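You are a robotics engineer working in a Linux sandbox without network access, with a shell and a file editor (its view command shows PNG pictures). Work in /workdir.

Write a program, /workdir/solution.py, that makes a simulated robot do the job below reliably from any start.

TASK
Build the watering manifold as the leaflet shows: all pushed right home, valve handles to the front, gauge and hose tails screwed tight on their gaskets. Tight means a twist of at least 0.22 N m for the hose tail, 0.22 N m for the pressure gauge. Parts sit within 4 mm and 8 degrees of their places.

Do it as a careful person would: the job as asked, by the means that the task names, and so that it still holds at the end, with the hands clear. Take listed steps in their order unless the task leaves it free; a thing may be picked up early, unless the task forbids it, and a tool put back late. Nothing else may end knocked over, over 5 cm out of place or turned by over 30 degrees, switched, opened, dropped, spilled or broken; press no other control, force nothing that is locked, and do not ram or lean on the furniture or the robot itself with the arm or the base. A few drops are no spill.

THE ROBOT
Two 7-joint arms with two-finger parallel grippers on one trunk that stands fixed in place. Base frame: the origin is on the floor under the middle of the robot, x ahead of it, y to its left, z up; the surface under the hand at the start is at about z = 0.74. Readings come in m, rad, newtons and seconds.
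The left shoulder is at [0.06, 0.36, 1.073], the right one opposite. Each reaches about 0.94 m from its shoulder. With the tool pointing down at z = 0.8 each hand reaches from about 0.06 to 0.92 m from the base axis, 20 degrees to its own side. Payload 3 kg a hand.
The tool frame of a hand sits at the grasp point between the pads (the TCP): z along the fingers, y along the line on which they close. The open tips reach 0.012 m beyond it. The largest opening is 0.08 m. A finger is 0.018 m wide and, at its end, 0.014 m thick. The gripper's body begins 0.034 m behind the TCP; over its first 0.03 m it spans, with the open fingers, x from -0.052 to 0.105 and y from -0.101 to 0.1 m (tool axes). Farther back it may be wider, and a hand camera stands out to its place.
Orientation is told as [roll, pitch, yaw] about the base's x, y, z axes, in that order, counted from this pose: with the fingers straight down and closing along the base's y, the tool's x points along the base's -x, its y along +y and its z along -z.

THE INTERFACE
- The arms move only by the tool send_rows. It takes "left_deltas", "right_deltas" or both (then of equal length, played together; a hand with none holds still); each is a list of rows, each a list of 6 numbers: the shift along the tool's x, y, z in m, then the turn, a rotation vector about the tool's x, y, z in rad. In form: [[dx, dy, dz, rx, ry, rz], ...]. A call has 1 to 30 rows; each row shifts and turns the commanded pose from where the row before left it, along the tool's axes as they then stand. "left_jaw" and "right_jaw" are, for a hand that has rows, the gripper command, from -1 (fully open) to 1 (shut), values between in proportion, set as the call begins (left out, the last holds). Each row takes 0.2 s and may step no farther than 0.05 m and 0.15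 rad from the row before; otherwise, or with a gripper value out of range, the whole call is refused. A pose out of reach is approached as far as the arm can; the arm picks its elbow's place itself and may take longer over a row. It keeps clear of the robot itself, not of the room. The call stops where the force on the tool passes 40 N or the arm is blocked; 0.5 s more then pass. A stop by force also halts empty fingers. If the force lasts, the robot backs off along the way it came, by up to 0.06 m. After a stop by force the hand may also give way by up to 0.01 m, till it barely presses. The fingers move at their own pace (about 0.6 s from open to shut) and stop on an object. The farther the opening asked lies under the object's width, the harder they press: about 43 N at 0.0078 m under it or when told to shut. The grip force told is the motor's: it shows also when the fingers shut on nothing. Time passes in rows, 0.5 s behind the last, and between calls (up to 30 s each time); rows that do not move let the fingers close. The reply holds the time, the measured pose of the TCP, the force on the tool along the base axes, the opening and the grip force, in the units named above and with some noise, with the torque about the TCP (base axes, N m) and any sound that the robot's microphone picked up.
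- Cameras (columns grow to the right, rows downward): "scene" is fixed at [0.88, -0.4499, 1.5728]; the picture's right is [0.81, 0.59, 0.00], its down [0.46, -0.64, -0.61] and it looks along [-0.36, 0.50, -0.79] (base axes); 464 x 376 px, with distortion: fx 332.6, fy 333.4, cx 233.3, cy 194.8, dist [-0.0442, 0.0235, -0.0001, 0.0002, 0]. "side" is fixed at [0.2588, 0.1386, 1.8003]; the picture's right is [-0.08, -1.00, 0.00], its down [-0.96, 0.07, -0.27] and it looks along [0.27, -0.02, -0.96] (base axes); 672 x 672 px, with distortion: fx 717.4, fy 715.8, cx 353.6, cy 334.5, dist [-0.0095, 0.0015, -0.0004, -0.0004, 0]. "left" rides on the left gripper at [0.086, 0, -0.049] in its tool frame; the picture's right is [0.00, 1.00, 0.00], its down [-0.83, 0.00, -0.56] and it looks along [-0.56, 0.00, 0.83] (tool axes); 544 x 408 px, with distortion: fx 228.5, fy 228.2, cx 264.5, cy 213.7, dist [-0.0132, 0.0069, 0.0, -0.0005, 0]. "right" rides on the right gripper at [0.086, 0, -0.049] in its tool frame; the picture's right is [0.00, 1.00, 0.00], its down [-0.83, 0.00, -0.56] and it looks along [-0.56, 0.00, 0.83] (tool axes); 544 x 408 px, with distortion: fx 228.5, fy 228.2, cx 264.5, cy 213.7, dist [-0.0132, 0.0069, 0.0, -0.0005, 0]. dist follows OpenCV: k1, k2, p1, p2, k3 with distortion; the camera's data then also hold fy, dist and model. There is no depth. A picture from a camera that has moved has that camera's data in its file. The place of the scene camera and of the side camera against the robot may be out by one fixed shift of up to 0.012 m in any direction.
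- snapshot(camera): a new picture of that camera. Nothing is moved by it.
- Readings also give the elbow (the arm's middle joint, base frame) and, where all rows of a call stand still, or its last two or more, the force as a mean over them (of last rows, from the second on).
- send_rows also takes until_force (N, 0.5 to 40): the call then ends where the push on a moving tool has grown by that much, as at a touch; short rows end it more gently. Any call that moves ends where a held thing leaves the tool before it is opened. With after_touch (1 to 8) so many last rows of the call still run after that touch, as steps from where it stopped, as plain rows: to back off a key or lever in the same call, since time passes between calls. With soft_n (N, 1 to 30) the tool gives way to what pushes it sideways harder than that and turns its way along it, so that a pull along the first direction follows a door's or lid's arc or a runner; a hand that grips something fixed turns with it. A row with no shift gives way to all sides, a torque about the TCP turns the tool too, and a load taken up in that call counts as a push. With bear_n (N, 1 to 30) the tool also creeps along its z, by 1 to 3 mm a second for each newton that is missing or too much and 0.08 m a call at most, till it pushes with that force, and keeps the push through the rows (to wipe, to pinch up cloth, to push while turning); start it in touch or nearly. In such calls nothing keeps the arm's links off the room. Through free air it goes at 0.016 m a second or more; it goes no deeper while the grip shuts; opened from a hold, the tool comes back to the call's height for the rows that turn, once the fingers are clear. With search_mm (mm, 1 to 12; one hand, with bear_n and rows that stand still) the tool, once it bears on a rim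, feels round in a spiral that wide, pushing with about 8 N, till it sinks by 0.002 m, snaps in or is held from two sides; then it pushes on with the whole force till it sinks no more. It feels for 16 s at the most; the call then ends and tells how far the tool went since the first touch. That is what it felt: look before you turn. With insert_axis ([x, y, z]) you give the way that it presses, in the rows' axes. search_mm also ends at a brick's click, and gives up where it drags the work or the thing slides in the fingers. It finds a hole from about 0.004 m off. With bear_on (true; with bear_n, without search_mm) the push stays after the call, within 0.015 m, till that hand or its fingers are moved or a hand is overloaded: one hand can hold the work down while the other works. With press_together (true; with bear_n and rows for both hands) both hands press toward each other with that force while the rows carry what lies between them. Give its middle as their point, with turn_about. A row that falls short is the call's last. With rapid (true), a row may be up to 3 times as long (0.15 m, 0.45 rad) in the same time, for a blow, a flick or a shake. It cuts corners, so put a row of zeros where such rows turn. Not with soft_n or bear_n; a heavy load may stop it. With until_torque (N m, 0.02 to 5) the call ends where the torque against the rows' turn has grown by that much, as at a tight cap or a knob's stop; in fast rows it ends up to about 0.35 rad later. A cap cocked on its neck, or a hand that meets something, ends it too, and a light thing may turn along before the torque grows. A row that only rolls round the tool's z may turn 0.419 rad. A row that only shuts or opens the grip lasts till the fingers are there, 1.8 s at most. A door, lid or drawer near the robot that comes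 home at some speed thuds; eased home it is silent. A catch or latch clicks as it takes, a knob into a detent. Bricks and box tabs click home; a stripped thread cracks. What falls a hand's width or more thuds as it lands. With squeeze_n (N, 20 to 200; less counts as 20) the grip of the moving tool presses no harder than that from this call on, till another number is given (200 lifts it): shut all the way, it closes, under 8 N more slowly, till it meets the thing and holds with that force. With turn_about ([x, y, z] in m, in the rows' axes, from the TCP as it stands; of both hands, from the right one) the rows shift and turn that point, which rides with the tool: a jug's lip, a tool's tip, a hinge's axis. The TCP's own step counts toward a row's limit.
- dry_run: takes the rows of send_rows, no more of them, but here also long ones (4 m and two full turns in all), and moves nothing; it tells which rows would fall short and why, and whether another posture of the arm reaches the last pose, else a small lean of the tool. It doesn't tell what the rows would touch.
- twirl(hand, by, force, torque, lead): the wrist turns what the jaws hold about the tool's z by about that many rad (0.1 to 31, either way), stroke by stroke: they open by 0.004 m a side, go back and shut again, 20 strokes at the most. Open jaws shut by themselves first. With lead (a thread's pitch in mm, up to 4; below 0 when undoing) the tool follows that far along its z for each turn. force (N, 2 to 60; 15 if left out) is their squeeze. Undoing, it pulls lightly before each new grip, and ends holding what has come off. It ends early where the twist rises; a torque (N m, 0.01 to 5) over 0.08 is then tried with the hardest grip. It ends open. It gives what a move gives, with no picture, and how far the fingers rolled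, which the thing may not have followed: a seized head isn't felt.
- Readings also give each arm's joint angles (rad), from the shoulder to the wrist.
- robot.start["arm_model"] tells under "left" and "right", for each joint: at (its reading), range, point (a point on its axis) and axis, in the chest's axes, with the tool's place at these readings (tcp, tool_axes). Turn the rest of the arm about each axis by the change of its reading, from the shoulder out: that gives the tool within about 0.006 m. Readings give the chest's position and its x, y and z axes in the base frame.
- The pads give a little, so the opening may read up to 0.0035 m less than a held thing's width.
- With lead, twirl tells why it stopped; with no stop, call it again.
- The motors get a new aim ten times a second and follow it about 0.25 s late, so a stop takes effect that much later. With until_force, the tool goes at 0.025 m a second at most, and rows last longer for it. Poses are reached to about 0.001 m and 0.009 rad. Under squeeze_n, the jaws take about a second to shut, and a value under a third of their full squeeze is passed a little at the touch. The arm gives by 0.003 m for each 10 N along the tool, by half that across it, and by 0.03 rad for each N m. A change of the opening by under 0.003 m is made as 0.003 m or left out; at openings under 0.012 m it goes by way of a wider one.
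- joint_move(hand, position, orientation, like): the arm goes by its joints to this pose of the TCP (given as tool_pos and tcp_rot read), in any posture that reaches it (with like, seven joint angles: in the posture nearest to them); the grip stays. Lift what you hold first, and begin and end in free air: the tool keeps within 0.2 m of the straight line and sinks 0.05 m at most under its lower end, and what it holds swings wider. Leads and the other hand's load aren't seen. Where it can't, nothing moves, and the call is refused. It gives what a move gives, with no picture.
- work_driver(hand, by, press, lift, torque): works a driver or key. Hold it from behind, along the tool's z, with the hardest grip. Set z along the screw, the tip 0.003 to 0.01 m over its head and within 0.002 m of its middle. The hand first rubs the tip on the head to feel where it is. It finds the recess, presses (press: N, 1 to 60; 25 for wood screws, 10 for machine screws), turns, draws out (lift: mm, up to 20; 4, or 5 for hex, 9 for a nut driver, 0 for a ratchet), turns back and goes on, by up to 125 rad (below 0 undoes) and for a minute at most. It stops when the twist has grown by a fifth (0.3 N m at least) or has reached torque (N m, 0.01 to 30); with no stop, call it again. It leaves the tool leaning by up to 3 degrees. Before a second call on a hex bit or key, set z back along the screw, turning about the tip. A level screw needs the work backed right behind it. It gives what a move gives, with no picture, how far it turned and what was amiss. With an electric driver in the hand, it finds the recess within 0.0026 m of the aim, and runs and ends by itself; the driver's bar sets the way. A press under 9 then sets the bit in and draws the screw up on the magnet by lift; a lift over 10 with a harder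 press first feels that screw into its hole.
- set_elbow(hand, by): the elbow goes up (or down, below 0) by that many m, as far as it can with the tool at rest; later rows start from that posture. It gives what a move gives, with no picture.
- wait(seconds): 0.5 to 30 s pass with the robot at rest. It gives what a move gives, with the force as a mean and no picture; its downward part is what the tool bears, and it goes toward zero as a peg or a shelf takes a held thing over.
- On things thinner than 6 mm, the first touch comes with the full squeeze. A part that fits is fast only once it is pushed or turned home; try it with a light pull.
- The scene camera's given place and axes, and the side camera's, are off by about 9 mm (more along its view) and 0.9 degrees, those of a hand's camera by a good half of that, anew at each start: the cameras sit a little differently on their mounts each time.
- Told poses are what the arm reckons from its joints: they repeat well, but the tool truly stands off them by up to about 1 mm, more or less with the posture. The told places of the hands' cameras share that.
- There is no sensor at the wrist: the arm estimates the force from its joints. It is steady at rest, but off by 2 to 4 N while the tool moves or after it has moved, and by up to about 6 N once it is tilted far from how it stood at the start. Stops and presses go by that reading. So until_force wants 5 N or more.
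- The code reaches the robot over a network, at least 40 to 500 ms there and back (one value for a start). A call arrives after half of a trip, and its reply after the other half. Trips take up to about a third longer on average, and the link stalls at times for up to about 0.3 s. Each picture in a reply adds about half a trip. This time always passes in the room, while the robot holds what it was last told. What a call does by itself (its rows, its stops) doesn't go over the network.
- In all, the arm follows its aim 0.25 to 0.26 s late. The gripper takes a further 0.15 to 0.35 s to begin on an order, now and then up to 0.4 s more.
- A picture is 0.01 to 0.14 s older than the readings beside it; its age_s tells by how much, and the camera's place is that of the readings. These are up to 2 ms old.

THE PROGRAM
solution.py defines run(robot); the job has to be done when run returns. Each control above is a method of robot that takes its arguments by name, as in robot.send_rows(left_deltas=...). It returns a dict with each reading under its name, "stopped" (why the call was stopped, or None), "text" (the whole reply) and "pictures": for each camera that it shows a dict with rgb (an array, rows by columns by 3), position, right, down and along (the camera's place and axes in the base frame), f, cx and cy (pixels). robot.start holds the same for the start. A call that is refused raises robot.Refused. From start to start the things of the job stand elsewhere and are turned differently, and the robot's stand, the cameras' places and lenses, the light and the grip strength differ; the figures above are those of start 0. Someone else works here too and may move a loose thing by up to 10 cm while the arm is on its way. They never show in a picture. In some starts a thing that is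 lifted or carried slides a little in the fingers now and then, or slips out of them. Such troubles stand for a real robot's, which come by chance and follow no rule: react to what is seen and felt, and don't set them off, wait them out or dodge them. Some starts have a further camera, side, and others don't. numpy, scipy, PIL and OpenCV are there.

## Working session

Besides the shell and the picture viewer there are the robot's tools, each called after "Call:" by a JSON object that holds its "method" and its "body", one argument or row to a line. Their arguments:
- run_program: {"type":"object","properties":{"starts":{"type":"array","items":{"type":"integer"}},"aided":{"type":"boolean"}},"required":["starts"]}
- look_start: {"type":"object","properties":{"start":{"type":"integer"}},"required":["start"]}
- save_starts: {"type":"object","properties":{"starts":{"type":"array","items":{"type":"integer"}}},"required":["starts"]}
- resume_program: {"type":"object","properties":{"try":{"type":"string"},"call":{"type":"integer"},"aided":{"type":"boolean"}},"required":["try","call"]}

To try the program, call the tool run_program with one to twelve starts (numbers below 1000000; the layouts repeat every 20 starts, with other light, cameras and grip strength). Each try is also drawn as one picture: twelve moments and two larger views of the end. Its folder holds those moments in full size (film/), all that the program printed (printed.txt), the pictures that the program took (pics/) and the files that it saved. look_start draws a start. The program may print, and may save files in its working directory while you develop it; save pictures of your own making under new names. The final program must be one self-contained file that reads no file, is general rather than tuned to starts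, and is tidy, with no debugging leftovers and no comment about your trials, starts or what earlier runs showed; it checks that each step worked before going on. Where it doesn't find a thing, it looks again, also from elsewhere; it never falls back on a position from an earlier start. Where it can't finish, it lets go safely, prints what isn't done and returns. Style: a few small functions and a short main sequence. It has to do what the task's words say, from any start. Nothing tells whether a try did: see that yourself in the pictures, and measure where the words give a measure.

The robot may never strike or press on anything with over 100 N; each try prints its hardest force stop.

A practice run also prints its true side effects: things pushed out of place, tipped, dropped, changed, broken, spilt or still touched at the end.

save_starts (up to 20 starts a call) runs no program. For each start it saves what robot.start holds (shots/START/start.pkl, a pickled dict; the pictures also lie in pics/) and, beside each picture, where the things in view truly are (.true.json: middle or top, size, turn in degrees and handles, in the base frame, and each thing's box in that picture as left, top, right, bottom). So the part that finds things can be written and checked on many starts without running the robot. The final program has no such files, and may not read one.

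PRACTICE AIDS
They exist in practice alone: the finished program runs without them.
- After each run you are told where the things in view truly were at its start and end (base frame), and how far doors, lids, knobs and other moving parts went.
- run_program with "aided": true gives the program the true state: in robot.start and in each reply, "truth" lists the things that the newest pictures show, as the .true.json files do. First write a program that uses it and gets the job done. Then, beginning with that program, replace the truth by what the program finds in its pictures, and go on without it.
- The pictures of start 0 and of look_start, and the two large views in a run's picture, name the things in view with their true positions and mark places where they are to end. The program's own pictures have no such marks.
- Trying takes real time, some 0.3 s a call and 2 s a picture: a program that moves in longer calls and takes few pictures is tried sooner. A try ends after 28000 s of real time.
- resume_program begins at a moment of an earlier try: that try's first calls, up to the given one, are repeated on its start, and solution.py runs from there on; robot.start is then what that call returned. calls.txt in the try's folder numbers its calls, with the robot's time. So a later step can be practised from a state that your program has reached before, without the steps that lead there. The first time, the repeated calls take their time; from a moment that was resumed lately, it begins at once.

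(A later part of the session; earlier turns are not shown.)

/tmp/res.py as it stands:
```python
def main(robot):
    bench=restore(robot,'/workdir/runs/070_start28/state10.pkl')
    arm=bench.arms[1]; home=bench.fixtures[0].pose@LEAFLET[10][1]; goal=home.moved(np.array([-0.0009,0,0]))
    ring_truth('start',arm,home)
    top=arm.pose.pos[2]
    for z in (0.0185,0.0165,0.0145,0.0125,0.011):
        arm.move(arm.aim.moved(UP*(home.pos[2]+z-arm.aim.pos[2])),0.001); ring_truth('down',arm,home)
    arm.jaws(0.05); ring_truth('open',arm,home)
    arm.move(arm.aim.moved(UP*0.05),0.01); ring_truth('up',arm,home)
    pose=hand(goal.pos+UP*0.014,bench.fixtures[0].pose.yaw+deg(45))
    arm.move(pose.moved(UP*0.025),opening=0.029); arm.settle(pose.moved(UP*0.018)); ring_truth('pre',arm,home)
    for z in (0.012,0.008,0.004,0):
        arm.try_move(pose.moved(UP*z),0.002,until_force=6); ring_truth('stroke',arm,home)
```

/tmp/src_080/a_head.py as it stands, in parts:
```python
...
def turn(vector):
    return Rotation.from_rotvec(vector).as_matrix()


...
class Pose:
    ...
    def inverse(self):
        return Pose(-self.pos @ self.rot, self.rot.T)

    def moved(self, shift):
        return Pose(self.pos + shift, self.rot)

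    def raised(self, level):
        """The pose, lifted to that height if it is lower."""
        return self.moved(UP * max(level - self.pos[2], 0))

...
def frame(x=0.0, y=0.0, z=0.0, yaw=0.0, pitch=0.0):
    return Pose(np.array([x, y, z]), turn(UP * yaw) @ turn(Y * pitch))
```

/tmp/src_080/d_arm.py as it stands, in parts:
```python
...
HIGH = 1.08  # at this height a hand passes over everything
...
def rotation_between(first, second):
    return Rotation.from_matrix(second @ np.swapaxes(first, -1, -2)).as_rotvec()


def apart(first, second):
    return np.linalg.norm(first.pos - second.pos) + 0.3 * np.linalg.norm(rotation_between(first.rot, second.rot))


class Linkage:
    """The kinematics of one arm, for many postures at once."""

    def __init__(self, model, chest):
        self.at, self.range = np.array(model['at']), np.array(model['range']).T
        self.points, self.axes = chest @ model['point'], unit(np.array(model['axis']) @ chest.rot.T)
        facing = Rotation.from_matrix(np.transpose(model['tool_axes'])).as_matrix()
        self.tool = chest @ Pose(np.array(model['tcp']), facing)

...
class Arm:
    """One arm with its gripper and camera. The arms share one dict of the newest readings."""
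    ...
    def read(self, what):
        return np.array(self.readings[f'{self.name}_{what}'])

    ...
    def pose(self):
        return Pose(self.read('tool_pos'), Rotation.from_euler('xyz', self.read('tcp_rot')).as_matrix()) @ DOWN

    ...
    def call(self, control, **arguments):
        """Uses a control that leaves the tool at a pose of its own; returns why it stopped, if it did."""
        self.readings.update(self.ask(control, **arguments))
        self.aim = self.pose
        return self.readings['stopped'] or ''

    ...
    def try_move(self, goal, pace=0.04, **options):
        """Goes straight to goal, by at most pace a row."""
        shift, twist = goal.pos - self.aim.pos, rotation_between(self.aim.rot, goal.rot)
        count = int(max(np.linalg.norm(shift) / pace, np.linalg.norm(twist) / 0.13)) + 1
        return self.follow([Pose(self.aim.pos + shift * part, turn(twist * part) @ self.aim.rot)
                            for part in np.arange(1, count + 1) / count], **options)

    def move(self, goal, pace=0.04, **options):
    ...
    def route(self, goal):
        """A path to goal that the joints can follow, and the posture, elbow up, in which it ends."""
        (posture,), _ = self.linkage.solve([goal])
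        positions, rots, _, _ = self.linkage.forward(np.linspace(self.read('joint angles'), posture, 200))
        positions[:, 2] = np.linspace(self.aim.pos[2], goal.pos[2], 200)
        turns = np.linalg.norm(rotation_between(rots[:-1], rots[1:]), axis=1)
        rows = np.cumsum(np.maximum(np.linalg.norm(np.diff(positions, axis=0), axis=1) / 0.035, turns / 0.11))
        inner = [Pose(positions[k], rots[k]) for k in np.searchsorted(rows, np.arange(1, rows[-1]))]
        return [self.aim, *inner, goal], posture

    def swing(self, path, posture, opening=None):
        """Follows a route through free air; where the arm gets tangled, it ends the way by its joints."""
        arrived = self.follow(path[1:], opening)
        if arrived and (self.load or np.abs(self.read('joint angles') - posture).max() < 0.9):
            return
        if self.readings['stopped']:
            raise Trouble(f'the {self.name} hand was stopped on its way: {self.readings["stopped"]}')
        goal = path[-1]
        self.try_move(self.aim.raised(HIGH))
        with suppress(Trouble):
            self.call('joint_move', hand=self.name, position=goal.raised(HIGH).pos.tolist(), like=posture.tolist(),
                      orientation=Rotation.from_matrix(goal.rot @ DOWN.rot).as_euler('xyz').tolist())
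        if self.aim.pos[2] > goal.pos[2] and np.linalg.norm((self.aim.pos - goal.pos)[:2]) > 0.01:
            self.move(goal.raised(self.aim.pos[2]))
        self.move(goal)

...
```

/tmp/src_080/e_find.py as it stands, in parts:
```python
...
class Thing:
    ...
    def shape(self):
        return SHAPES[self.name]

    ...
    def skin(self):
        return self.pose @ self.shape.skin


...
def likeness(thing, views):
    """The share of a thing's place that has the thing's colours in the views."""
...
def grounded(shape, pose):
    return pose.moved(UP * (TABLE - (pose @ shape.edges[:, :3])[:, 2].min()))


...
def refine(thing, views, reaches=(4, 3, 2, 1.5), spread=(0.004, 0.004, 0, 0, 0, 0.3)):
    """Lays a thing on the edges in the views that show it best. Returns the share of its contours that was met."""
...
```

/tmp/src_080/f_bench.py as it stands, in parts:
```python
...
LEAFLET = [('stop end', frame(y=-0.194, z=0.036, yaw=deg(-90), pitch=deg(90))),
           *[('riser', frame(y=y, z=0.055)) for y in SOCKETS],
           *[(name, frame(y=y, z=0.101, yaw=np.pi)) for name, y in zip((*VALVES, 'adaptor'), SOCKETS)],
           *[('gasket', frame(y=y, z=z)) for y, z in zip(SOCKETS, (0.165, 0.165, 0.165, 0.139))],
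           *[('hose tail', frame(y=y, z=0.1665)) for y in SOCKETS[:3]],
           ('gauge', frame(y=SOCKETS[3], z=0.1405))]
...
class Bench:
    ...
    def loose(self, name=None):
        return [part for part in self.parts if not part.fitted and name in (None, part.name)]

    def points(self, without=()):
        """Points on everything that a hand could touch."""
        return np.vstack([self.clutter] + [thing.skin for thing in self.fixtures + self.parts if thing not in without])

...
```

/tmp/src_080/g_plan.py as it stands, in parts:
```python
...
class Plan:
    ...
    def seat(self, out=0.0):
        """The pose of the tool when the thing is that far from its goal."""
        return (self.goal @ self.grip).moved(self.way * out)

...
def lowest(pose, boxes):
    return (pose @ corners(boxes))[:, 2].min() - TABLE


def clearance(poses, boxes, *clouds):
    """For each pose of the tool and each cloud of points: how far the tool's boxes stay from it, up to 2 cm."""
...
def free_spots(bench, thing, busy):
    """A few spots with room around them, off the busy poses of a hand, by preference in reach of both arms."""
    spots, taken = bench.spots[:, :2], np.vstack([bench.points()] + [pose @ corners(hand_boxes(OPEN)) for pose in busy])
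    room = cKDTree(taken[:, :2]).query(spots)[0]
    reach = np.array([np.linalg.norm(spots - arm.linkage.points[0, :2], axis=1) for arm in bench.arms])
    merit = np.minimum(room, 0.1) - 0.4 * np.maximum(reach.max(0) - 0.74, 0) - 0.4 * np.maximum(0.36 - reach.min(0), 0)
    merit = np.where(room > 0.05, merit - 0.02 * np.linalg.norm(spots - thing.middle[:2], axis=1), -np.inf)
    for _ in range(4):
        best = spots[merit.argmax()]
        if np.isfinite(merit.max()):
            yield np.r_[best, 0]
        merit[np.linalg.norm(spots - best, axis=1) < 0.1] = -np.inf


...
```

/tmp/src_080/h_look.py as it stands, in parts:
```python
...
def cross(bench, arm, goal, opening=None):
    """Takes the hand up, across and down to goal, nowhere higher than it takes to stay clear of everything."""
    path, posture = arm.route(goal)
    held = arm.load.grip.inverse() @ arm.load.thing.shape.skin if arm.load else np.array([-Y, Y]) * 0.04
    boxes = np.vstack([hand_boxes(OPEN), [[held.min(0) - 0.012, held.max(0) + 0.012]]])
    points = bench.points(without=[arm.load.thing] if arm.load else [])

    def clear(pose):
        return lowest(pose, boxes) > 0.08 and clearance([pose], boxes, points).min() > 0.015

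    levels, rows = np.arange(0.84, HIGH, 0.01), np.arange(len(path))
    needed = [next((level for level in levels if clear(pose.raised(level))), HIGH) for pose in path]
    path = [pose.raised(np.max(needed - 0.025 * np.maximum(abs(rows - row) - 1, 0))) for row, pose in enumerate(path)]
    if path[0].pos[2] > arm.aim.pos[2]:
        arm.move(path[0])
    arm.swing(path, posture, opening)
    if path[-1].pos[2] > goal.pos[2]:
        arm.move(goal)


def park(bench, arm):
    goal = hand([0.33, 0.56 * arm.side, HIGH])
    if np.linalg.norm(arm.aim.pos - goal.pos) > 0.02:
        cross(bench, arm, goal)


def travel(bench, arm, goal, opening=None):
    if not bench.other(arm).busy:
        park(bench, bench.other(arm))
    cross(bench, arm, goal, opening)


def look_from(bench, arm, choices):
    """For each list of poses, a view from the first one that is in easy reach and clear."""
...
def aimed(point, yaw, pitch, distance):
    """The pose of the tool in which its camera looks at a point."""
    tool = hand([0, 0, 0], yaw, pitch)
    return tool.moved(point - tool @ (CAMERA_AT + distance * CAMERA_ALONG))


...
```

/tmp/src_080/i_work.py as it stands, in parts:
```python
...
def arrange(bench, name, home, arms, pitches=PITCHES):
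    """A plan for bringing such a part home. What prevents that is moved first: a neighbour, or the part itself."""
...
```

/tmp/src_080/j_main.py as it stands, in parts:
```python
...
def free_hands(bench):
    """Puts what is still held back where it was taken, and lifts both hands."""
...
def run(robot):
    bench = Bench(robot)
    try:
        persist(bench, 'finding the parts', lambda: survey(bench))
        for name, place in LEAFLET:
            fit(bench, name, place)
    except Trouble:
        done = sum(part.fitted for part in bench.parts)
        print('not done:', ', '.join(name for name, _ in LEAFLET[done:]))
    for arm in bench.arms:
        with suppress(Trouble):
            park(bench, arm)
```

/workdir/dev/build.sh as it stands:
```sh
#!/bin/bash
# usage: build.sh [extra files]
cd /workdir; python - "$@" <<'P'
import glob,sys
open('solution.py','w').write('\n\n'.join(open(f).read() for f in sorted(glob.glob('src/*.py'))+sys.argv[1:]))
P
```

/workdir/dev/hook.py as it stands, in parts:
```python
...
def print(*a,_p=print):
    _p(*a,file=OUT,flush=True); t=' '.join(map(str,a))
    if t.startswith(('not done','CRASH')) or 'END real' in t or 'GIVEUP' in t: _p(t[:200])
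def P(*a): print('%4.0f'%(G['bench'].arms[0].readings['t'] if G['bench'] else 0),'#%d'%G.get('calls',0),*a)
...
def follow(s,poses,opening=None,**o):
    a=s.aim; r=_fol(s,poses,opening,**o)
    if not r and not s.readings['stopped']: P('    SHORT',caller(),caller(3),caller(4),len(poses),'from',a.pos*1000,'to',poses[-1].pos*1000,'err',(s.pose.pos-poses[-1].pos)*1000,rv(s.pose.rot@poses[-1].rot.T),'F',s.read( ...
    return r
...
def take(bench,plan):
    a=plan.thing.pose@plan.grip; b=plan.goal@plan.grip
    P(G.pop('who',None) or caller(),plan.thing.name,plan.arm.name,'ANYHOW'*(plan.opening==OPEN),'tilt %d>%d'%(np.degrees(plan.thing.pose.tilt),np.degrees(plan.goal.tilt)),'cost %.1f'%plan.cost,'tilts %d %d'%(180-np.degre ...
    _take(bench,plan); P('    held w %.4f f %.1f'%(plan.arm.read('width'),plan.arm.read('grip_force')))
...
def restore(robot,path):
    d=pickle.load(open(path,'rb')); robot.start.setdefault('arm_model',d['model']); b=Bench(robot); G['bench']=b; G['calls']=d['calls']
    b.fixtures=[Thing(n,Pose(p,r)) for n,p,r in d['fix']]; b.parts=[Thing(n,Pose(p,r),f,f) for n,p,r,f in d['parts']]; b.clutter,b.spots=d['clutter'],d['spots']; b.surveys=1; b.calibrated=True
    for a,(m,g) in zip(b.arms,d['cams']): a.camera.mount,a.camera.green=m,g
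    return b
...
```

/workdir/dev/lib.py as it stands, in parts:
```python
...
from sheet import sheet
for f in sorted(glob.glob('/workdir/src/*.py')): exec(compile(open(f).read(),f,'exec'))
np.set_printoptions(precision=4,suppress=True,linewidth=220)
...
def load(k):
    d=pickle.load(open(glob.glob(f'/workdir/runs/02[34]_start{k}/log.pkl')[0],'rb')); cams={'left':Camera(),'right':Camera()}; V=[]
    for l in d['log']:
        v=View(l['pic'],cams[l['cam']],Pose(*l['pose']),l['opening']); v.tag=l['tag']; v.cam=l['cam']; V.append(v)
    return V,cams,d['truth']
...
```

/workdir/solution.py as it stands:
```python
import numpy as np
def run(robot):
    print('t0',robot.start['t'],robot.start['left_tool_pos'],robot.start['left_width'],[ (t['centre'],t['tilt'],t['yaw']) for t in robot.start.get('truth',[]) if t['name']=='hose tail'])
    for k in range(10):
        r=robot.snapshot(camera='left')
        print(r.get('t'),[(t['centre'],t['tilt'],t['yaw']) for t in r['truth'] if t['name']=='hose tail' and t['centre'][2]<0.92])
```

```bash
cd /workdir; for r in 047_start22 058_start27 067_start36 068_start37 068_start39 069_start23 069_start37 069_start38 069_start39 070_start37 070_start39; do python - $r <<'P'
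import sys,re
L=open(f'/workdir/runs/{sys.argv[1]}/full.txt').read().split('\n')
for i,l in enumerate(L):
    if 'left the tool' in l and 'send_rows' in l and ' w 0.03' not in l:
        prev=[x for x in L[:i] if ' tilts ' in x][-1]
        nxt=[x for x in L[i:] if ' tilts ' in x][:1]
        f=lambda x:re.sub(r' +',' ',re.sub(r'cost.*yaws \S+ \S+','',x))[:110]
        print(sys.argv[1],f(prev)); print('     slip',re.sub(r' +',' ',l)[:95],'thud' if 'thud' in l else ''); print('     next',f(nxt[0]) if nxt else None)
P
done
```

```text
047_start22  158 #77 push_on riser right tilt 0>0 [651.3 14.1 740. ] -> [568. 92.7 795. ]
     slip  173 #86 send_rows right [650.8 12.6 899.4] F [-2.0, 1.8, -0.4] w 0.0012 stopped in row 3 (righ 
     next  229 #118 push_on riser left tilt 0>0 [514.3 153.5 740. ] -> [568. 92.7 795. ]
047_start22 1779 #891 screw_on hose tail right tilt 0>0 [335.9 -87.5 740. ] -> [568.8 -97.3 906.5]
     slip 1794 #901 send_rows right [527.4 -84.9 969.9] F [-1.0, 0.8, 0.1] w 0.0 stopped in row 7 (right  thud
     next 1860 #939 shift_aside hose tail right tilt 112>25 [ 327.3 -385. 762.5] -> [ 417.2 -284.5 748.1]
058_start27  358 #185 push_on blue valve right tilt 0>0 [403.7 338.8 740. ] -> [568. 46.3 841. ]
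     slip  383 #196 send_rows right [403.4 339.6 889.8] F [0.7, -1.2, -0.2] w 0.0 stopped in row 3 (right 
     next  452 #229 shift_aside blue valve left ANYHOW tilt 89>89 [388.4 382.1 761.1] -> [470.7 271.7 762.1]
067_start36  479 #266 push_on adaptor left tilt 0>0 [ 395. -165.5 740. ] -> [617.2 8. 841. ]
     slip  504 #276 send_rows left [ 395.5 -163.4 871. ] F [-0.4, 0.3, 0.2] w 0.0272 stopped in row 3 (le 
     next  575 #324 shift_aside adaptor left tilt 89>0 [ 333.3 -318. 757.8] -> [368. -91.9 741. ]
068_start37  272 #150 push_on red valve left tilt 0>0 [677.6 263.2 740. ] -> [567.4 192.5 841. ]
     slip  283 #158 send_rows left [676.8 262.7 924.4] F [-0.8, -0.7, -1.5] w 0.018 stopped in row 3 (lef 
     next None
068_start39  260 #141 push_on riser left tilt 0>0 [621.3 285.3 740. ] -> [518.6 8.4 795. ]
     slip  279 #150 send_rows left [620.9 284. 898.7] F [-0.4, -0.5, 0.4] w 0.0 stopped in row 3 (left ha 
     next  328 #182 shift_aside riser left ANYHOW tilt 89>89 [629.5 282.7 753. ] -> [614.2 -80.3 754. ]
068_start39  497 #261 push_on red valve left tilt 0>0 [558.1 450. 740. ] -> [517.5 293.4 841. ]
     slip  516 #273 send_rows left [558.1 449. 890.1] F [-1.1, -0.1, -0.2] w 0.026 stopped in row 3 (left 
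     next None
069_start23  340 #178 push_on blue valve left tilt 0>0 [588.9 349.3 740. ] -> [668.6 97. 841. ]
     slip  352 #188 send_rows left [588.7 350.4 902.3] F [0.7, -0.3, -0.6] w 0.0 stopped in row 4 (left h 
     next  403 #220 shift_aside blue valve left tilt 89>0 [545.3 369.4 761.1] -> [410.8 311.7 741. ]
069_start37  161 #85 push_on riser left tilt 0>0 [492.2 445.3 740. ] -> [567.7 97.7 795. ]
     slip  178 #94 send_rows left [493.7 445.1 900.5] F [1.0, 0.1, -0.2] w 0.0 stopped in row 3 (left han 
     next  224 #126 push_on riser left tilt 0>0 [492. 444.6 740. ] -> [567.7 97.7 795. ]
069_start37  783 #511 screw_on hose tail right tilt 0>0 [326.4 -52.3 740. ] -> [567.4 192.7 906.5]
     slip  796 #521 send_rows right [ 440.6 -444.5 986.7] F [0.1, 0.1, 0.1] w 0.0 stopped in row 15 (righ thud
     next  861 #555 screw_on hose tail right tilt 0>0 [ 332. -146.8 740. ] -> [567.4 192.7 906.5]
069_start37 1065 #602 shift_aside hose tail left tilt 112>25 [370.9 39.7 762.5] -> [ 393. -169.8 748.1]
     slip 1086 #613 send_rows left [ 394.7 -175. 1080.1] F [0.3, -0.2, 1.0] w 0.0 stopped in row 6 (left  thud
     next 1153 #647 shift_aside hose tail left tilt 112>25 [ 399.4 -119. 762.5] -> [ 435.4 -246.8 748.1]
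069_start38 1784 #738 screw_on gauge left tilt 0>0 [331.9 112. 741. ] -> [ 566.9 -142.9 880.5]
     slip 1826 #758 send_rows left [ 608. 292.4 1017.3] F [2.1, 1.8, 0.2] w 0.026 stopped in row 12 (left thud
     next 1927 #802 shift_aside gauge left tilt 180>104 [679.8 276.8 784. ] -> [452.1 286.7 775.7]
069_start39 1379 #660 screw_on hose tail right tilt 0>0 [304.7 -87. 740. ] -> [518.2 103.2 906.5]
     slip 1428 #687 send_rows right [ 582.5 -240.3 1006.6] F [-0.1, -0.7, 0.3] w 0.0047 stopped in row 13 thud
     next None
070_start37  711 #481 set_on hose tail right tilt 0>0 [325.7 -52.6 740. ] -> [567.9 192.4 906.5]
     slip  723 #491 send_rows right [518.4 117.3 969.1] F [-0.2, -1.1, 1.2] w 0.0 stopped in row 9 (right thud
     next  776 #523 set_on hose tail left tilt 0>0 [ 331.4 -147.2 740. ] -> [567.9 192.4 906.5]
070_start39  77 #43 shift_aside adaptor left tilt 0>0 [568.6 -68.2 740. ] -> [304. -95.9 741. ]
     slip  112 #52 send_rows left [568.9 -67.5 869.5] F [1.2, -1.0, 0.0] w 0.0 stopped in row 3 (left han 
     next  170 #85 push_on stop end right tilt 0>89 [650.1 -42.4 740. ] -> [518.5 -43.2 776. ]
```

```bash
cd /workdir; cat > /tmp/lab.py <<'P'
def tails(robot,cam='scene'):
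    r=robot.snapshot(camera=cam)
    return [t for t in r['truth'] if t['name']=='hose tail' and abs(t['centre'][2]-0.76)<0.05]
def as_thing(t):
    p=frame(yaw=deg(t['yaw']),pitch=deg(t['tilt'] if t['tilt']>5 else 0)); p=p.moved(np.array(t['centre'])-p@(0,0,0.0213))
    return Thing('hose tail',grounded(SHAPES['hose tail'],p))
def main(robot):
    bench=restore(robot,'/workdir/runs/081_start41/state14.pkl')
    rng=np.random.default_rng(SEED)
    todo=[(h,v) for _ in range(REP) for h,v in CASES]
    for arm in bench.arms: park(bench,arm)
    while todo:
        h,v=todo[0]
        T=tails(robot)
        if not T: P('GIVEUP no tails'); return
        bench.parts=[p for p in bench.parts if p.fitted or p.name!='hose tail']+[as_thing(t) for t in T]
        try:
            yaw=rng.uniform(-3.14,3.14); spot=np.array([0.68,-0.33,TABLE])
            plan=arrange(bench,'hose tail',frame(*spot),bench.arms[1:],PITCHES[:1])
            others=[p.middle for p in bench.loose('hose tail') if p is not plan.thing]
            take(bench,plan); arm=plan.arm; d=np.array([np.cos(yaw),np.sin(yaw),0])
            travel(bench,arm,plan.seat(h).moved(-d*v*0.7))
            arm.load=None; a=arm.aim
            arm.follow([a.moved(d*v*0.2*k) for k in range(1,7)],0.06)
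            arm.call('wait',seconds=4); park(bench,arm)
            T=[t for t in tails(robot) if all(np.linalg.norm(np.array(t['centre'])-o)>0.01 for o in others)]
            P('DROPPED h %.2f v %.2f'%(h,v),['%.0f t%d'%(np.linalg.norm((np.array(t['centre'])-spot)[:2])*1000,t['tilt']) for t in T])
            todo.pop(0)
        except Trouble as t:
            P('trouble',t); free_hands(bench)
            for arm in bench.arms: park(bench,arm)
            G['tr']=G.get('tr',0)+1
            if G['tr']>8: return
SEED=0; REP=5; CASES=[(0.03,0.17),(0.06,0.17),(0.11,0.05),(0.11,0.17),(0.2,0.03),(0.2,0.17)]
P
dev/build.sh dev/hook.py /tmp/lab.py; python -c "
import pickle; print(pickle.load(open('runs/081_start41/state14.pkl','rb'))['calls'])"
```

```text
595
```

Call:
{"method": "resume_program", "body": {
  "try": "081_start41",
  "call": 595,
  "aided": true
}}

```text
start 41: the program ran to its end; ended at 1266 s after 144 calls; force stops 0; side effects: none; picture: runs/083_start41/film.png
truly, at the start (base frame, m): white riser middle [0.579, 0.435, 0.775], turned 105.0 degrees; red outlet valve middle [0.803, 0.438, 0.778], turned -119.0 degrees; black gasket middle [0.554, 0.276, 0.761], turned -90.0 degrees; white riser middle [0.756, 0.289, 0.775], turned -179.0 degrees; blue outlet valve middle [0.592, 0.489, 0.778], turned 92.0 degrees; black gasket middle [0.554, 0.211, 0.761], turned -90.0 degrees; white riser middle [0.412, 0.27, 0.775], turned -59.0 degrees; yellow outlet valve middle [0.458, 0.36, 0.778], turned 144.0 degrees; black gasket middle [0.554, 0.146, 0.761], turned -90.0 degrees; white riser middle [0.539, 0.358, 0.775], turned -54.0 degrees; threaded adaptor middle [0.569, -0.05, 0.765], turned -144.0 degrees; black gasket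 middle [0.555, 0.081, 0.761], turned -90.0 degrees; grey stop end middle [0.458, -0.097, 0.754], turned 175.0 degrees; hose tail middle [0.464, 0.116, 0.761], turned -121.0 degrees; hose tail middle [0.467, 0.042, 0.754], turned -85.0 degrees; hose tail middle [0.564, -0.121, 0.754], turned 31.0 degrees
truly, at the end (base frame, m): white riser middle [0.668, 0.008, 0.83], turned 30.0 degrees; red outlet valve middle [0.657, 0.292, 0.879], turned -90.0 degrees; black gasket middle [0.668, 0.293, 0.905], turned -75.0 degrees; white riser middle [0.668, 0.197, 0.83], turned -165.0 degrees; blue outlet valve middle [0.657, 0.197, 0.879], turned -90.0 degrees; black gasket middle [0.668, 0.102, 0.905], turned -135.0 degrees; white riser middle [0.668, 0.102, 0.83], turned -90.0 degrees; yellow outlet valve middle [0.657, 0.103, 0.879], turned -92.0 degrees; black gasket middle [0.667, 0.007, 0.879], turned -90.0 degrees; white riser middle [0.668, 0.293, 0.83], turned -75.0 degrees; threaded adaptor middle [0.668, 0.007, 0.866], turned -129.0 degrees; black gasket middle [0.668, 0.197, 0.905], turned -105.0 degrees; grey stop end middle [0.668, -0.059, 0.776], turned 0.0 degrees; hose tail middle [0.668, 0.292, 0.928], turned -32.0 degrees; hose tail middle [0.649, -0.362, 0.755], turned -140.0 degrees; hose tail middle [0.564, -0.121, 0.754], turned 31.0 degrees
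1266 #739 END real 202
```

```bash
cd /workdir; grep -E "DROPPED|trouble|left the tool|GIVEUP" runs/083_start41/full.txt | cut -c1-150
```

```text
1100 #631 DROPPED h 0.03 v 0.17 ['45 t113']
1106 #635 trouble the hose tail is not seen where it should be
1125 #647 trouble the hose tail is not seen where it should be
1143 #659 trouble the hose tail is not seen where it should be
1162 #671 trouble the hose tail is not seen where it should be
1180 #683 trouble the hose tail is not seen where it should be
1198 #695 trouble the hose tail is not seen where it should be
1216 #707 trouble the hose tail is not seen where it should be
1235 #719 trouble the hose tail is not seen where it should be
1253 #731 trouble the hose tail is not seen where it should be
```

```bash
cd /workdir; python - <<'P'
s=open('/tmp/lab.py').read()
s=s.replace('''def as_thing(t):
    p=frame(yaw=deg(t['yaw']),pitch=deg(t['tilt'] if t['tilt']>5 else 0)); p=p.moved(np.array(t['centre'])-p@(0,0,0.0213))
    return Thing('hose tail',grounded(SHAPES['hose tail'],p))''','''KNOWN={}
def as_thing(t,bench):
    def mk(yaw):
        p=frame(yaw=deg(yaw),pitch=deg(112 if t['tilt']>5 else 0)); p=p.moved(np.array(t['centre'])-p@(0,0,0.0213))
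        return Thing('hose tail',grounded(SHAPES['hose tail'],p))
    key=tuple(t['centre'])
    if t['tilt']<5: return mk(0)
    if key not in KNOWN:
        c=np.array(t['centre']); arm=bench.arms[int(c[1]<0)]
        views=look_from(bench,arm,[[aimed(c,y,0.3,d) for d in (0.24,0.28) for y in (0,0.5,-0.5)]])
        C=[mk(y) for y in range(0,360,20)]; C=sorted(C,key=lambda g:-likeness(g,views))[:4]
        m=[refine(g,views) for g in C]; KNOWN[key]=C[int(np.argmax(m))].pose
    return Thing('hose tail',KNOWN[key])''').replace("[as_thing(t) for t in T]","[as_thing(t,bench) for t in T]")
open('/tmp/lab.py','w').write(s)
P
dev/build.sh dev/hook.py /tmp/lab.py
```

```text
(no output)
```

Call:
{"method": "resume_program", "body": {
  "try": "081_start41",
  "call": 595,
  "aided": true
}}

```text
start 41: the program ran to its end; ended at 1369 s after 184 calls; force stops 0; side effects: mf tail on the floor; mf tail on the floor; picture: runs/084_start41/film.png
truly, at the start (base frame, m): white riser middle [0.579, 0.435, 0.775], turned 105.0 degrees; red outlet valve middle [0.803, 0.438, 0.778], turned -119.0 degrees; black gasket middle [0.554, 0.276, 0.761], turned -90.0 degrees; white riser middle [0.756, 0.289, 0.775], turned -179.0 degrees; blue outlet valve middle [0.592, 0.489, 0.778], turned 92.0 degrees; black gasket middle [0.554, 0.211, 0.761], turned -90.0 degrees; white riser middle [0.412, 0.27, 0.775], turned -59.0 degrees; yellow outlet valve middle [0.458, 0.36, 0.778], turned 144.0 degrees; black gasket middle [0.554, 0.146, 0.761], turned -90.0 degrees; white riser middle [0.539, 0.358, 0.775], turned -54.0 degrees; threaded adaptor middle [0.569, -0.05, 0.765], turned -144.0 degrees; black gasket middle [0.555, 0.081, 0.761], turned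 -90.0 degrees; grey stop end middle [0.458, -0.097, 0.754], turned 175.0 degrees; hose tail middle [0.464, 0.116, 0.761], turned -121.0 degrees; hose tail middle [0.467, 0.042, 0.754], turned -85.0 degrees; hose tail middle [0.564, -0.121, 0.754], turned 31.0 degrees
truly, at the end (base frame, m): white riser middle [0.668, 0.008, 0.83], turned 30.0 degrees; red outlet valve middle [0.657, 0.292, 0.879], turned -90.0 degrees; black gasket middle [0.668, 0.293, 0.905], turned -75.0 degrees; white riser middle [0.668, 0.197, 0.83], turned -165.0 degrees; blue outlet valve middle [0.657, 0.197, 0.879], turned -90.0 degrees; black gasket middle [0.668, 0.102, 0.905], turned -135.0 degrees; yellow outlet valve middle [0.657, 0.103, 0.879], turned -92.0 degrees; black gasket middle [0.667, 0.007, 0.879], turned -90.0 degrees; white riser middle [0.668, 0.293, 0.83], turned -75.0 degrees; threaded adaptor middle [0.668, 0.007, 0.866], turned -129.0 degrees; black gasket middle [0.668, 0.197, 0.905], turned -105.0 degrees; grey stop end middle [0.668, -0.059, 0.776], turned 0.0 degrees; hose tail middle [0.668, 0.292, 0.928], turned -32.0 degrees; hose tail middle [0.668, -0.885, 0.015], turned -10.0 degrees; hose tail middle [0.616, -0.759, 0.015], turned -160.0 degrees; pressure gauge middle [0.456, 0.2, 0.762], turned -100.0 degrees
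1368 #779 GIVEUP no tails
1368 #779 END real 355
```

```bash
cd /workdir; grep -E "DROPPED|trouble|left the tool|GIVEUP" runs/084_start41/full.txt | cut -c1-150
```

```text
1116 #637 DROPPED h 0.03 v 0.17 ['111 t0']
1144 #654 DROPPED h 0.06 v 0.17 ['60 t0']
1171 #669 DROPPED h 0.11 v 0.05 ['87 t113']
1230 #701 DROPPED h 0.11 v 0.17 ['116 t113']
1290 #733 DROPPED h 0.20 v 0.03 []
1368 #778 DROPPED h 0.20 v 0.17 []
1368 #779 GIVEUP no tails
```

```bash
cd /workdir; python - <<'P'
s=open('/tmp/lab.py').read()
s=s.replace('''            arm.follow([a.moved(d*v*0.2*k) for k in range(1,7)],0.06)
            arm.call('wait',seconds=4); park(bench,arm)''','''            arm.follow([a.moved(d*v*0.2*k) for k in range(1,3)],0.05)
            tr=[]
            for _ in range(7):
                r=robot.snapshot(camera=arm.name)
                tr+=['%s t%d'%(np.round((np.array(t['centre'])-spot)*1000).astype(int),t['tilt']) for t in r['truth'] if t['name']=='hose tail' and all(np.linalg.norm(np.array(t['centre'])-o)>0.015 for o in others+[np.array([0.668,0.292,0.928])])]
            P('TRACK yaw %d'%np.degrees((a@DOWN).yaw),*tr)
            arm.call('wait',seconds=2); park(bench,arm)''').replace("SEED=0; REP=5; CASES=[(0.03,0.17),(0.06,0.17),(0.11,0.05),(0.11,0.17),(0.2,0.03),(0.2,0.17)]","SEED=1; REP=2; CASES=[(0.06,0),(0.11,0),(0.15,0),(0.2,0)]").replace("[0.68,-0.33,TABLE]","[0.68,-0.25,TABLE]")
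open('/tmp/lab.py','w').write(s)
P
dev/build.sh dev/hook.py /tmp/lab.py
```

```text
(no output)
```

Call:
{"method": "resume_program", "body": {
  "try": "081_start41",
  "call": 595,
  "aided": true
}}

```text
start 41: the program ran to its end; ended at 1330 s after 222 calls; force stops 0; side effects: none; picture: runs/085_start41/film.png
truly, at the start (base frame, m): white riser middle [0.579, 0.435, 0.775], turned 105.0 degrees; red outlet valve middle [0.803, 0.438, 0.778], turned -119.0 degrees; black gasket middle [0.554, 0.276, 0.761], turned -90.0 degrees; white riser middle [0.756, 0.289, 0.775], turned -179.0 degrees; blue outlet valve middle [0.592, 0.489, 0.778], turned 92.0 degrees; black gasket middle [0.554, 0.211, 0.761], turned -90.0 degrees; white riser middle [0.412, 0.27, 0.775], turned -59.0 degrees; yellow outlet valve middle [0.458, 0.36, 0.778], turned 144.0 degrees; black gasket middle [0.554, 0.146, 0.761], turned -90.0 degrees; white riser middle [0.539, 0.358, 0.775], turned -54.0 degrees; threaded adaptor middle [0.569, -0.05, 0.765], turned -144.0 degrees; black gasket middle [0.555, 0.081, 0.761], turned -90.0 degrees; grey stop end middle [0.458, -0.097, 0.754], turned 175.0 degrees; hose tail middle [0.464, 0.116, 0.761], turned -121.0 degrees; hose tail middle [0.467, 0.042, 0.754], turned -85.0 degrees; hose tail middle [0.564, -0.121, 0.754], turned 31.0 degrees
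truly, at the end (base frame, m): white riser middle [0.668, 0.008, 0.83], turned 30.0 degrees; red outlet valve middle [0.657, 0.292, 0.879], turned -90.0 degrees; black gasket middle [0.668, 0.293, 0.905], turned -75.0 degrees; white riser middle [0.668, 0.197, 0.83], turned -165.0 degrees; blue outlet valve middle [0.657, 0.197, 0.879], turned -90.0 degrees; black gasket middle [0.668, 0.102, 0.905], turned -135.0 degrees; yellow outlet valve middle [0.657, 0.103, 0.879], turned -92.0 degrees; black gasket middle [0.667, 0.007, 0.879], turned -90.0 degrees; white riser middle [0.668, 0.293, 0.83], turned -75.0 degrees; threaded adaptor middle [0.668, 0.007, 0.866], turned -129.0 degrees; black gasket middle [0.668, 0.197, 0.905], turned -105.0 degrees; grey stop end middle [0.668, -0.059, 0.776], turned 0.0 degrees; hose tail middle [0.668, 0.292, 0.928], turned -32.0 degrees; hose tail middle [0.539, -0.037, 0.761], turned -29.0 degrees; hose tail middle [0.564, -0.121, 0.754], turned 31.0 degrees; pressure gauge middle [0.456, 0.2, 0.762], turned -100.0 degrees
1330 #817 END real 290
```

```bash
cd /workdir; grep -E "DROPPED|TRACK|trouble|left the tool|GIVEUP" runs/085_start41/full.txt | sed -E 's/ +/ /g' | cut -c1-250
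```

```text
1107 #640 TRACK yaw 15 [-1 1 21] t0 [-1 1 21] t0 [-1 1 21] t0 [-1 1 21] t0 [-1 1 21] t0 [-1 1 21] t0 [-1 1 21] t0
1116 #644 DROPPED h 0.06 v 0.00 ['1 t0']
1134 #663 TRACK yaw 15 [-3 2 21] t0 [-3 2 21] t0 [-3 2 21] t0 [-3 2 21] t0 [-3 2 21] t0 [-3 2 21] t0 [-3 2 21] t0
1142 #666 DROPPED h 0.11 v 0.00 ['4 t0']
1160 #685 TRACK yaw 15 [ 44 -167 25] t5 [ 42 -164 22] t1 [ 42 -164 21] t0 [ 42 -164 21] t0 [ 42 -164 21] t0 [ 42 -164 21] t0 [ 42 -164 21] t0
1168 #688 DROPPED h 0.15 v 0.00 ['169 t0']
1186 #707 TRACK yaw 14 [ 40 -104 23] t4 [ 40 -105 21] t0 [ 40 -105 21] t0 [ 40 -105 21] t0 [ 40 -105 21] t0 [ 40 -105 21] t0 [ 40 -105 21] t0
1194 #710 DROPPED h 0.20 v 0.00 ['112 t0']
1212 #730 TRACK yaw 14 [ 2 7 23] t5 [ 0 7 21] t0 [ 0 7 21] t0 [ 0 7 21] t0 [ 0 7 21] t0 [ 0 7 21] t0 [ 0 7 21] t0
1221 #734 DROPPED h 0.06 v 0.00 ['7 t0']
1239 #753 TRACK yaw 15 [64 84 23] t2 [63 84 21] t0 [63 84 21] t0 [63 84 21] t0 [63 84 21] t0 [63 84 21] t0 [63 84 21] t0
1247 #756 DROPPED h 0.11 v 0.00 ['105 t0']
1265 #775 TRACK yaw 15 [-19 73 15] t112 [-19 72 15] t113 [-19 72 15] t113 [-19 72 15] t113 [-19 72 15] t113 [-19 72 15] t113 [-19 72 15] t113
1273 #778 DROPPED h 0.15 v 0.00 ['74 t113']
1322 #814 TRACK yaw 14 [-142 211 23] t3 [-141 213 21] t0 [-141 213 21] t0 [-141 213 21] t0 [-141 213 21] t0 [-141 213 21] t0 [-141 213 21] t0
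1330 #817 DROPPED h 0.20 v 0.00 ['255 t0']
```

```bash
cd /workdir; rm -rf /tmp/src_081; cp -r src /tmp/src_081; cat /tmp/sub.py; python - <<'P'
import sys; sys.path.insert(0,'/tmp')
def sub(f,a,b):
    s=open('/workdir/src/'+f).read(); assert s.count(a)==1,(f,a,s.count(a)); open('/workdir/src/'+f,'w').write(s.replace(a,b))
sub('d_arm.py','''class Linkage:''','''def line(start, goal, pace=0.04):
    """The poses on the straight way to goal, one for each row and at most pace apart."""
    shift, twist = goal.pos - start.pos, rotation_between(start.rot, goal.rot)
    count = int(max(np.linalg.norm(shift) / pace, np.linalg.norm(twist) / 0.13)) + 1
    return [Pose(start.pos + shift * part, turn(twist * part) @ start.rot) for part in np.arange(1, count + 1) / count]


class Linkage:''')
sub('d_arm.py','''        """Goes straight to goal, by at most pace a row."""
        shift, twist = goal.pos - self.aim.pos, rotation_between(self.aim.rot, goal.rot)
        count = int(max(np.linalg.norm(shift) / pace, np.linalg.norm(twist) / 0.13)) + 1
        return self.follow([Pose(self.aim.pos + shift * part, turn(twist * part) @ self.aim.rot)
                            for part in np.arange(1, count + 1) / count], **options)
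''','''        return self.follow(line(self.aim, goal, pace), **options)
''')
sub('d_arm.py','''        positions[:, 2] = np.linspace(self.aim.pos[2], goal.pos[2], 200)
''','''        ends = self.aim.pos[2], goal.pos[2]
        positions[:, 2] = min(ends) if self.load else np.linspace(*ends, 200)
''')
sub('d_arm.py','''        arrived = self.follow(path[1:], opening)
''','''        arrived = self.follow([pose for leg in zip([self.aim] + path[1:], path[1:]) for pose in line(*leg)], opening)
''')
sub('h_look.py','''    """Takes the hand up, across and down to goal, nowhere higher than it takes to stay clear of everything."""
''','''    """Takes the hand up, across and down to goal, clear of what is known and over any part that someone has moved.

    It goes no higher than that, since a part that falls from high up bounces off the table.
    """
''')
sub('h_look.py','''
    def clear(pose):
        return lowest(pose, boxes) > 0.08 and clearance([pose], boxes, points).min() > 0.015

    levels, rows = np.arange(0.84, HIGH, 0.01), np.arange(len(path))
    needed = [next((level for level in levels if clear(pose.raised(level))), HIGH) for pose in path]
    path = [pose.raised(np.max(needed - 0.025 * np.maximum(abs(rows - row) - 1, 0))) for row, pose in enumerate(path)]
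''','''    tallest = max(SHAPES[name].skin[:, 2].max() for name in bench.missing()) if arm.load else 0.085

    def clear(pose):
        return lowest(pose, boxes) > tallest and clearance([pose], boxes, points).min() > 0.015

    levels, rows = np.arange(TABLE + 0.05, HIGH, 0.005), np.arange(len(path))
    needed = [next((level for level in levels if clear(pose.raised(level))), HIGH) for pose in path]
    path = [pose.raised(np.max(needed - 0.06 * np.maximum(abs(rows - row) - 1, 0))) for row, pose in enumerate(path)]
''')
sub('f_bench.py','''    def points(self, without=()):''','''    def missing(self):
        """The names of the parts that are still to be fitted."""
        return [name for name, _ in LEAFLET[sum(part.fitted for part in self.parts):]]

    def points(self, without=()):''')
sub('j_main.py','''        done = sum(part.fitted for part in bench.parts)
        print('not done:', ', '.join(name for name, _ in LEAFLET[done:]))
''','''        print('not done:', ', '.join(bench.missing()))
''')
sub('g_plan.py','''    """A few spots with room around them, off the busy poses of a hand, by preference in reach of both arms."""''','''    """A few spots with room, off the busy poses of a hand, by preference in reach of both arms and off the edge."""''')
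sub('g_plan.py','''    merit = np.where(room > 0.05,''','''    merit += 0.3 * np.minimum(spots[:, 0] - spots[:, 0].min(), 0.12)
    merit = np.where(room > 0.05,''')
P
awk 'length>120' src/*.py; grep -n "def hand_boxes" -A16 src/*.py | cut -c1-150
cat > /tmp/cfg2.py <<'P'
_sw=Arm.swing
def swing(s,path,posture,opening=None):
    t=time.process_time()
    if s.load: P('   carry',' '.join('%d'%((p@s.load.grip.inverse()@s.load.thing.shape.skin)[:,2].min()*1000-740) for p in path))
    _sw(s,path,posture,opening)
Arm.swing=swing
P
dev/resume.sh runs/081_start41 14; dev/build.sh dev/hook.py /tmp/cfg2.py /tmp/res.py
```

```text
def sub(f,a,b,n=1):
    s=open(f).read(); assert s.count(a)>=1,(f,a); assert n==0 or s.count(a)==n,(f,a,s.count(a)); open(f,'w').write(s.replace(a,b))
def between(f,a,b,new):
    s=open(f).read(); i=s.index(a); j=s.index(b,i) if b else len(s); open(f,'w').write(s[:i]+new+s[j:])
src/c_view.py:3:def hand_boxes(opening):
src/c_view.py-4-    """The hand as boxes in the tool frame, the fingers first."""
src/c_view.py-5-    boxes = []
src/c_view.py-6-    for side in (-1, 1):
src/c_view.py-7-        for thick, back, front in ((0.015, -0.009, 0.012), (0.026, -0.034, -0.009)):
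src/c_view.py-8-            near, far = sorted(side * (opening / 2 + np.array([0, thick])))
src/c_view.py-9-            boxes.append([(-0.0095, near, back), (0.0095, far, front)])
src/c_view.py-10-    return np.array(boxes + [[(-0.022, -0.101, -0.1), (0.022, 0.101, -0.034)],
src/c_view.py-11-                             [(-0.034, -0.101, -0.15), (0.034, 0.101, -0.06)],
src/c_view.py-12-                             [(-0.052, -0.017, -0.08), (-0.02, 0.017, -0.044)],
src/c_view.py-13-                             [(0.02, -0.016, -0.1), (0.11, 0.016, -0.047)],
src/c_view.py-14-                             [(-0.046, -0.046, -0.26), (0.046, 0.046, -0.1)]])
src/c_view.py-15-
src/c_view.py-16-
src/c_view.py-17-def corners(boxes):
src/c_view.py-18-    return np.array([corner for box in boxes for corner in itertools.product(*box.T)])
src/c_view.py-19-
resume at call 595
```

Call:
{"method": "resume_program", "body": {
  "try": "081_start41",
  "call": 595,
  "aided": true
}}

```text
start 41: the program ran to its end; ended at 1716 s after 215 calls; force stops 0; side effects: none; picture: runs/086_start41/film.png
truly, at the start (base frame, m): white riser middle [0.579, 0.435, 0.775], turned 105.0 degrees; red outlet valve middle [0.803, 0.438, 0.778], turned -119.0 degrees; black gasket middle [0.554, 0.276, 0.761], turned -90.0 degrees; white riser middle [0.756, 0.289, 0.775], turned -179.0 degrees; blue outlet valve middle [0.592, 0.489, 0.778], turned 92.0 degrees; black gasket middle [0.554, 0.211, 0.761], turned -90.0 degrees; white riser middle [0.412, 0.27, 0.775], turned -59.0 degrees; yellow outlet valve middle [0.458, 0.36, 0.778], turned 144.0 degrees; black gasket middle [0.554, 0.146, 0.761], turned -90.0 degrees; white riser middle [0.539, 0.358, 0.775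], turned -54.0 degrees; threaded adaptor middle [0.569, -0.05, 0.765], turned -144.0 degrees; black gasket middle [0.555, 0.081, 0.761], turned -90.0 degrees; grey stop end middle [0.458, -0.097, 0.754], turned 175.0 degrees; hose tail middle [0.464, 0.116, 0.761], turned -121.0 degrees; hose tail middle [0.467, 0.042, 0.754], turned -85.0 degrees; hose tail middle [0.564, -0.121, 0.754], turned 31.0 degrees
truly, at the end (base frame, m): white riser middle [0.668, 0.007, 0.83], turned 30.0 degrees; red outlet valve middle [0.657, 0.292, 0.879], turned -90.0 degrees; black gasket middle [0.668, 0.293, 0.905], turned -75.0 degrees; white riser middle [0.668, 0.197, 0.83], turned -165.0 degrees; blue outlet valve middle [0.657, 0.197, 0.879], turned -90.0 degrees; black gasket middle [0.667, 0.102, 0.905], turned -134.0 degrees; white riser middle [0.668, 0.102, 0.83], turned -90.0 degrees; yellow outlet valve middle [0.657, 0.102, 0.879], turned -91.0 degrees; black gasket middle [0.667, 0.007, 0.879], turned -98.0 degrees; white riser middle [0.668, 0.293, 0.83], turned -75.0 degrees; threaded adaptor middle [0.668, 0.007, 0.866], turned -137.0 degrees; black gasket middle [0.668, 0.197, 0.905], turned -103.0 degrees; grey stop end middle [0.668, -0.059, 0.776], turned 0.0 degrees; hose tail middle [0.668, 0.292, 0.928], turned -32.0 degrees; hose tail middle [0.668, 0.197, 0.928], turned 135.0 degrees; hose tail middle [0.668, 0.102, 0.928], turned -87.0 degrees
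1716 #810 END real 1367
```

```bash
cd /workdir; grep -E "carry|tilts|fitting|left the tool|SHORT|joint_move|confirm|CRASH" runs/086_start41/full.txt | sed -E 's/ +/ /g' | cut -c1-170
```

```text
1025 #595 shift_aside hose tail left tilt 112>25 cost 1.8 tilts 54 31 yaws -85 -55 [465.3 62.4 762.5] -> [ 502.7 -231.6 748.1]
1049 #606 carry 81 82 81 80 79 78 77 76 71 70 65 70 70 70 71 71 72
1058 #611 set_on hose tail left tilt 0>0 cost 0.5 tilts 0 0 yaws -55 -45 [ 502.7 -231.6 740. ] -> [667.8 197.6 906.5]
1071 #621 carry 56 66 66 66 111 155 175 180 200 205 205 206 206 206 206
1112 #650 screw_on hose tail left tilt 0>0 cost 0.6 tilts 0 0 yaws -45 -45 [668. 197.9 914.5] -> [667.8 197.6 906.5]
1233 #662 v7 confirm hose tail SEEN met 0.90 like 0.91 d [ 0. -0.3 1.4] [-0.4 -0.4 0. ] true [0.667, 0.197, 0.929] y134 t0
1251 #671 shift_aside hose tail right tilt 112>112 cost 0.3 tilts 0 0 yaws 31 16 [ 546.9 -132.2 762.5] -> [ 492.5 -242.6 763.5]
1267 #680 carry 60 60 60 60 60
1274 #685 shift_aside hose tail right tilt 112>25 cost 1.9 tilts 54 31 yaws 16 61 [ 492.5 -242.6 763.5] -> [ 610.5 -182.8 748.1]
1288 #695 carry 83 83 88 87 87 86 85 84 78 77 71 75 75 74 74 75 75 76 76 72
1300 #700 set_on hose tail right tilt 0>0 cost 0.5 tilts 0 0 yaws 16 44 [ 610.5 -182.8 740. ] -> [667.6 102.6 906.5]
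1315 #710 carry 56 76 116 176 181 181 206 206 206 206
1364 #741 screw_on hose tail right tilt 0>0 cost 0.5 tilts 0 0 yaws 44 44 [668.2 102.5 914.6] -> [667.6 102.6 906.5]
1500 #753 v17 confirm hose tail SEEN met 0.85 like 0.86 d [-0. -0.9 0.3] [ 0.2 -0.2 -0. ] true [0.667, 0.102, 0.928] y-87 t0
1515 #761 set_on gauge left tilt 0>0 cost 0.3 tilts 0 0 yaws -15 -30 [455.9 200. 741. ] -> [667.3 7.6 880.5]
1536 #770 carry 59 59 89 149 209 239 239 239 239 189
1577 #790 screw_on gauge left tilt 0>0 cost 0.3 tilts 0 0 yaws -30 -30 [667.6 7.8 889.5] -> [667.3 7.6 880.5]
1701 #802 v23 confirm gauge SEEN met 0.74 like 0.34 d [-0.3 -0.1 0.5] [ 0. -0.1 0. ] 
```

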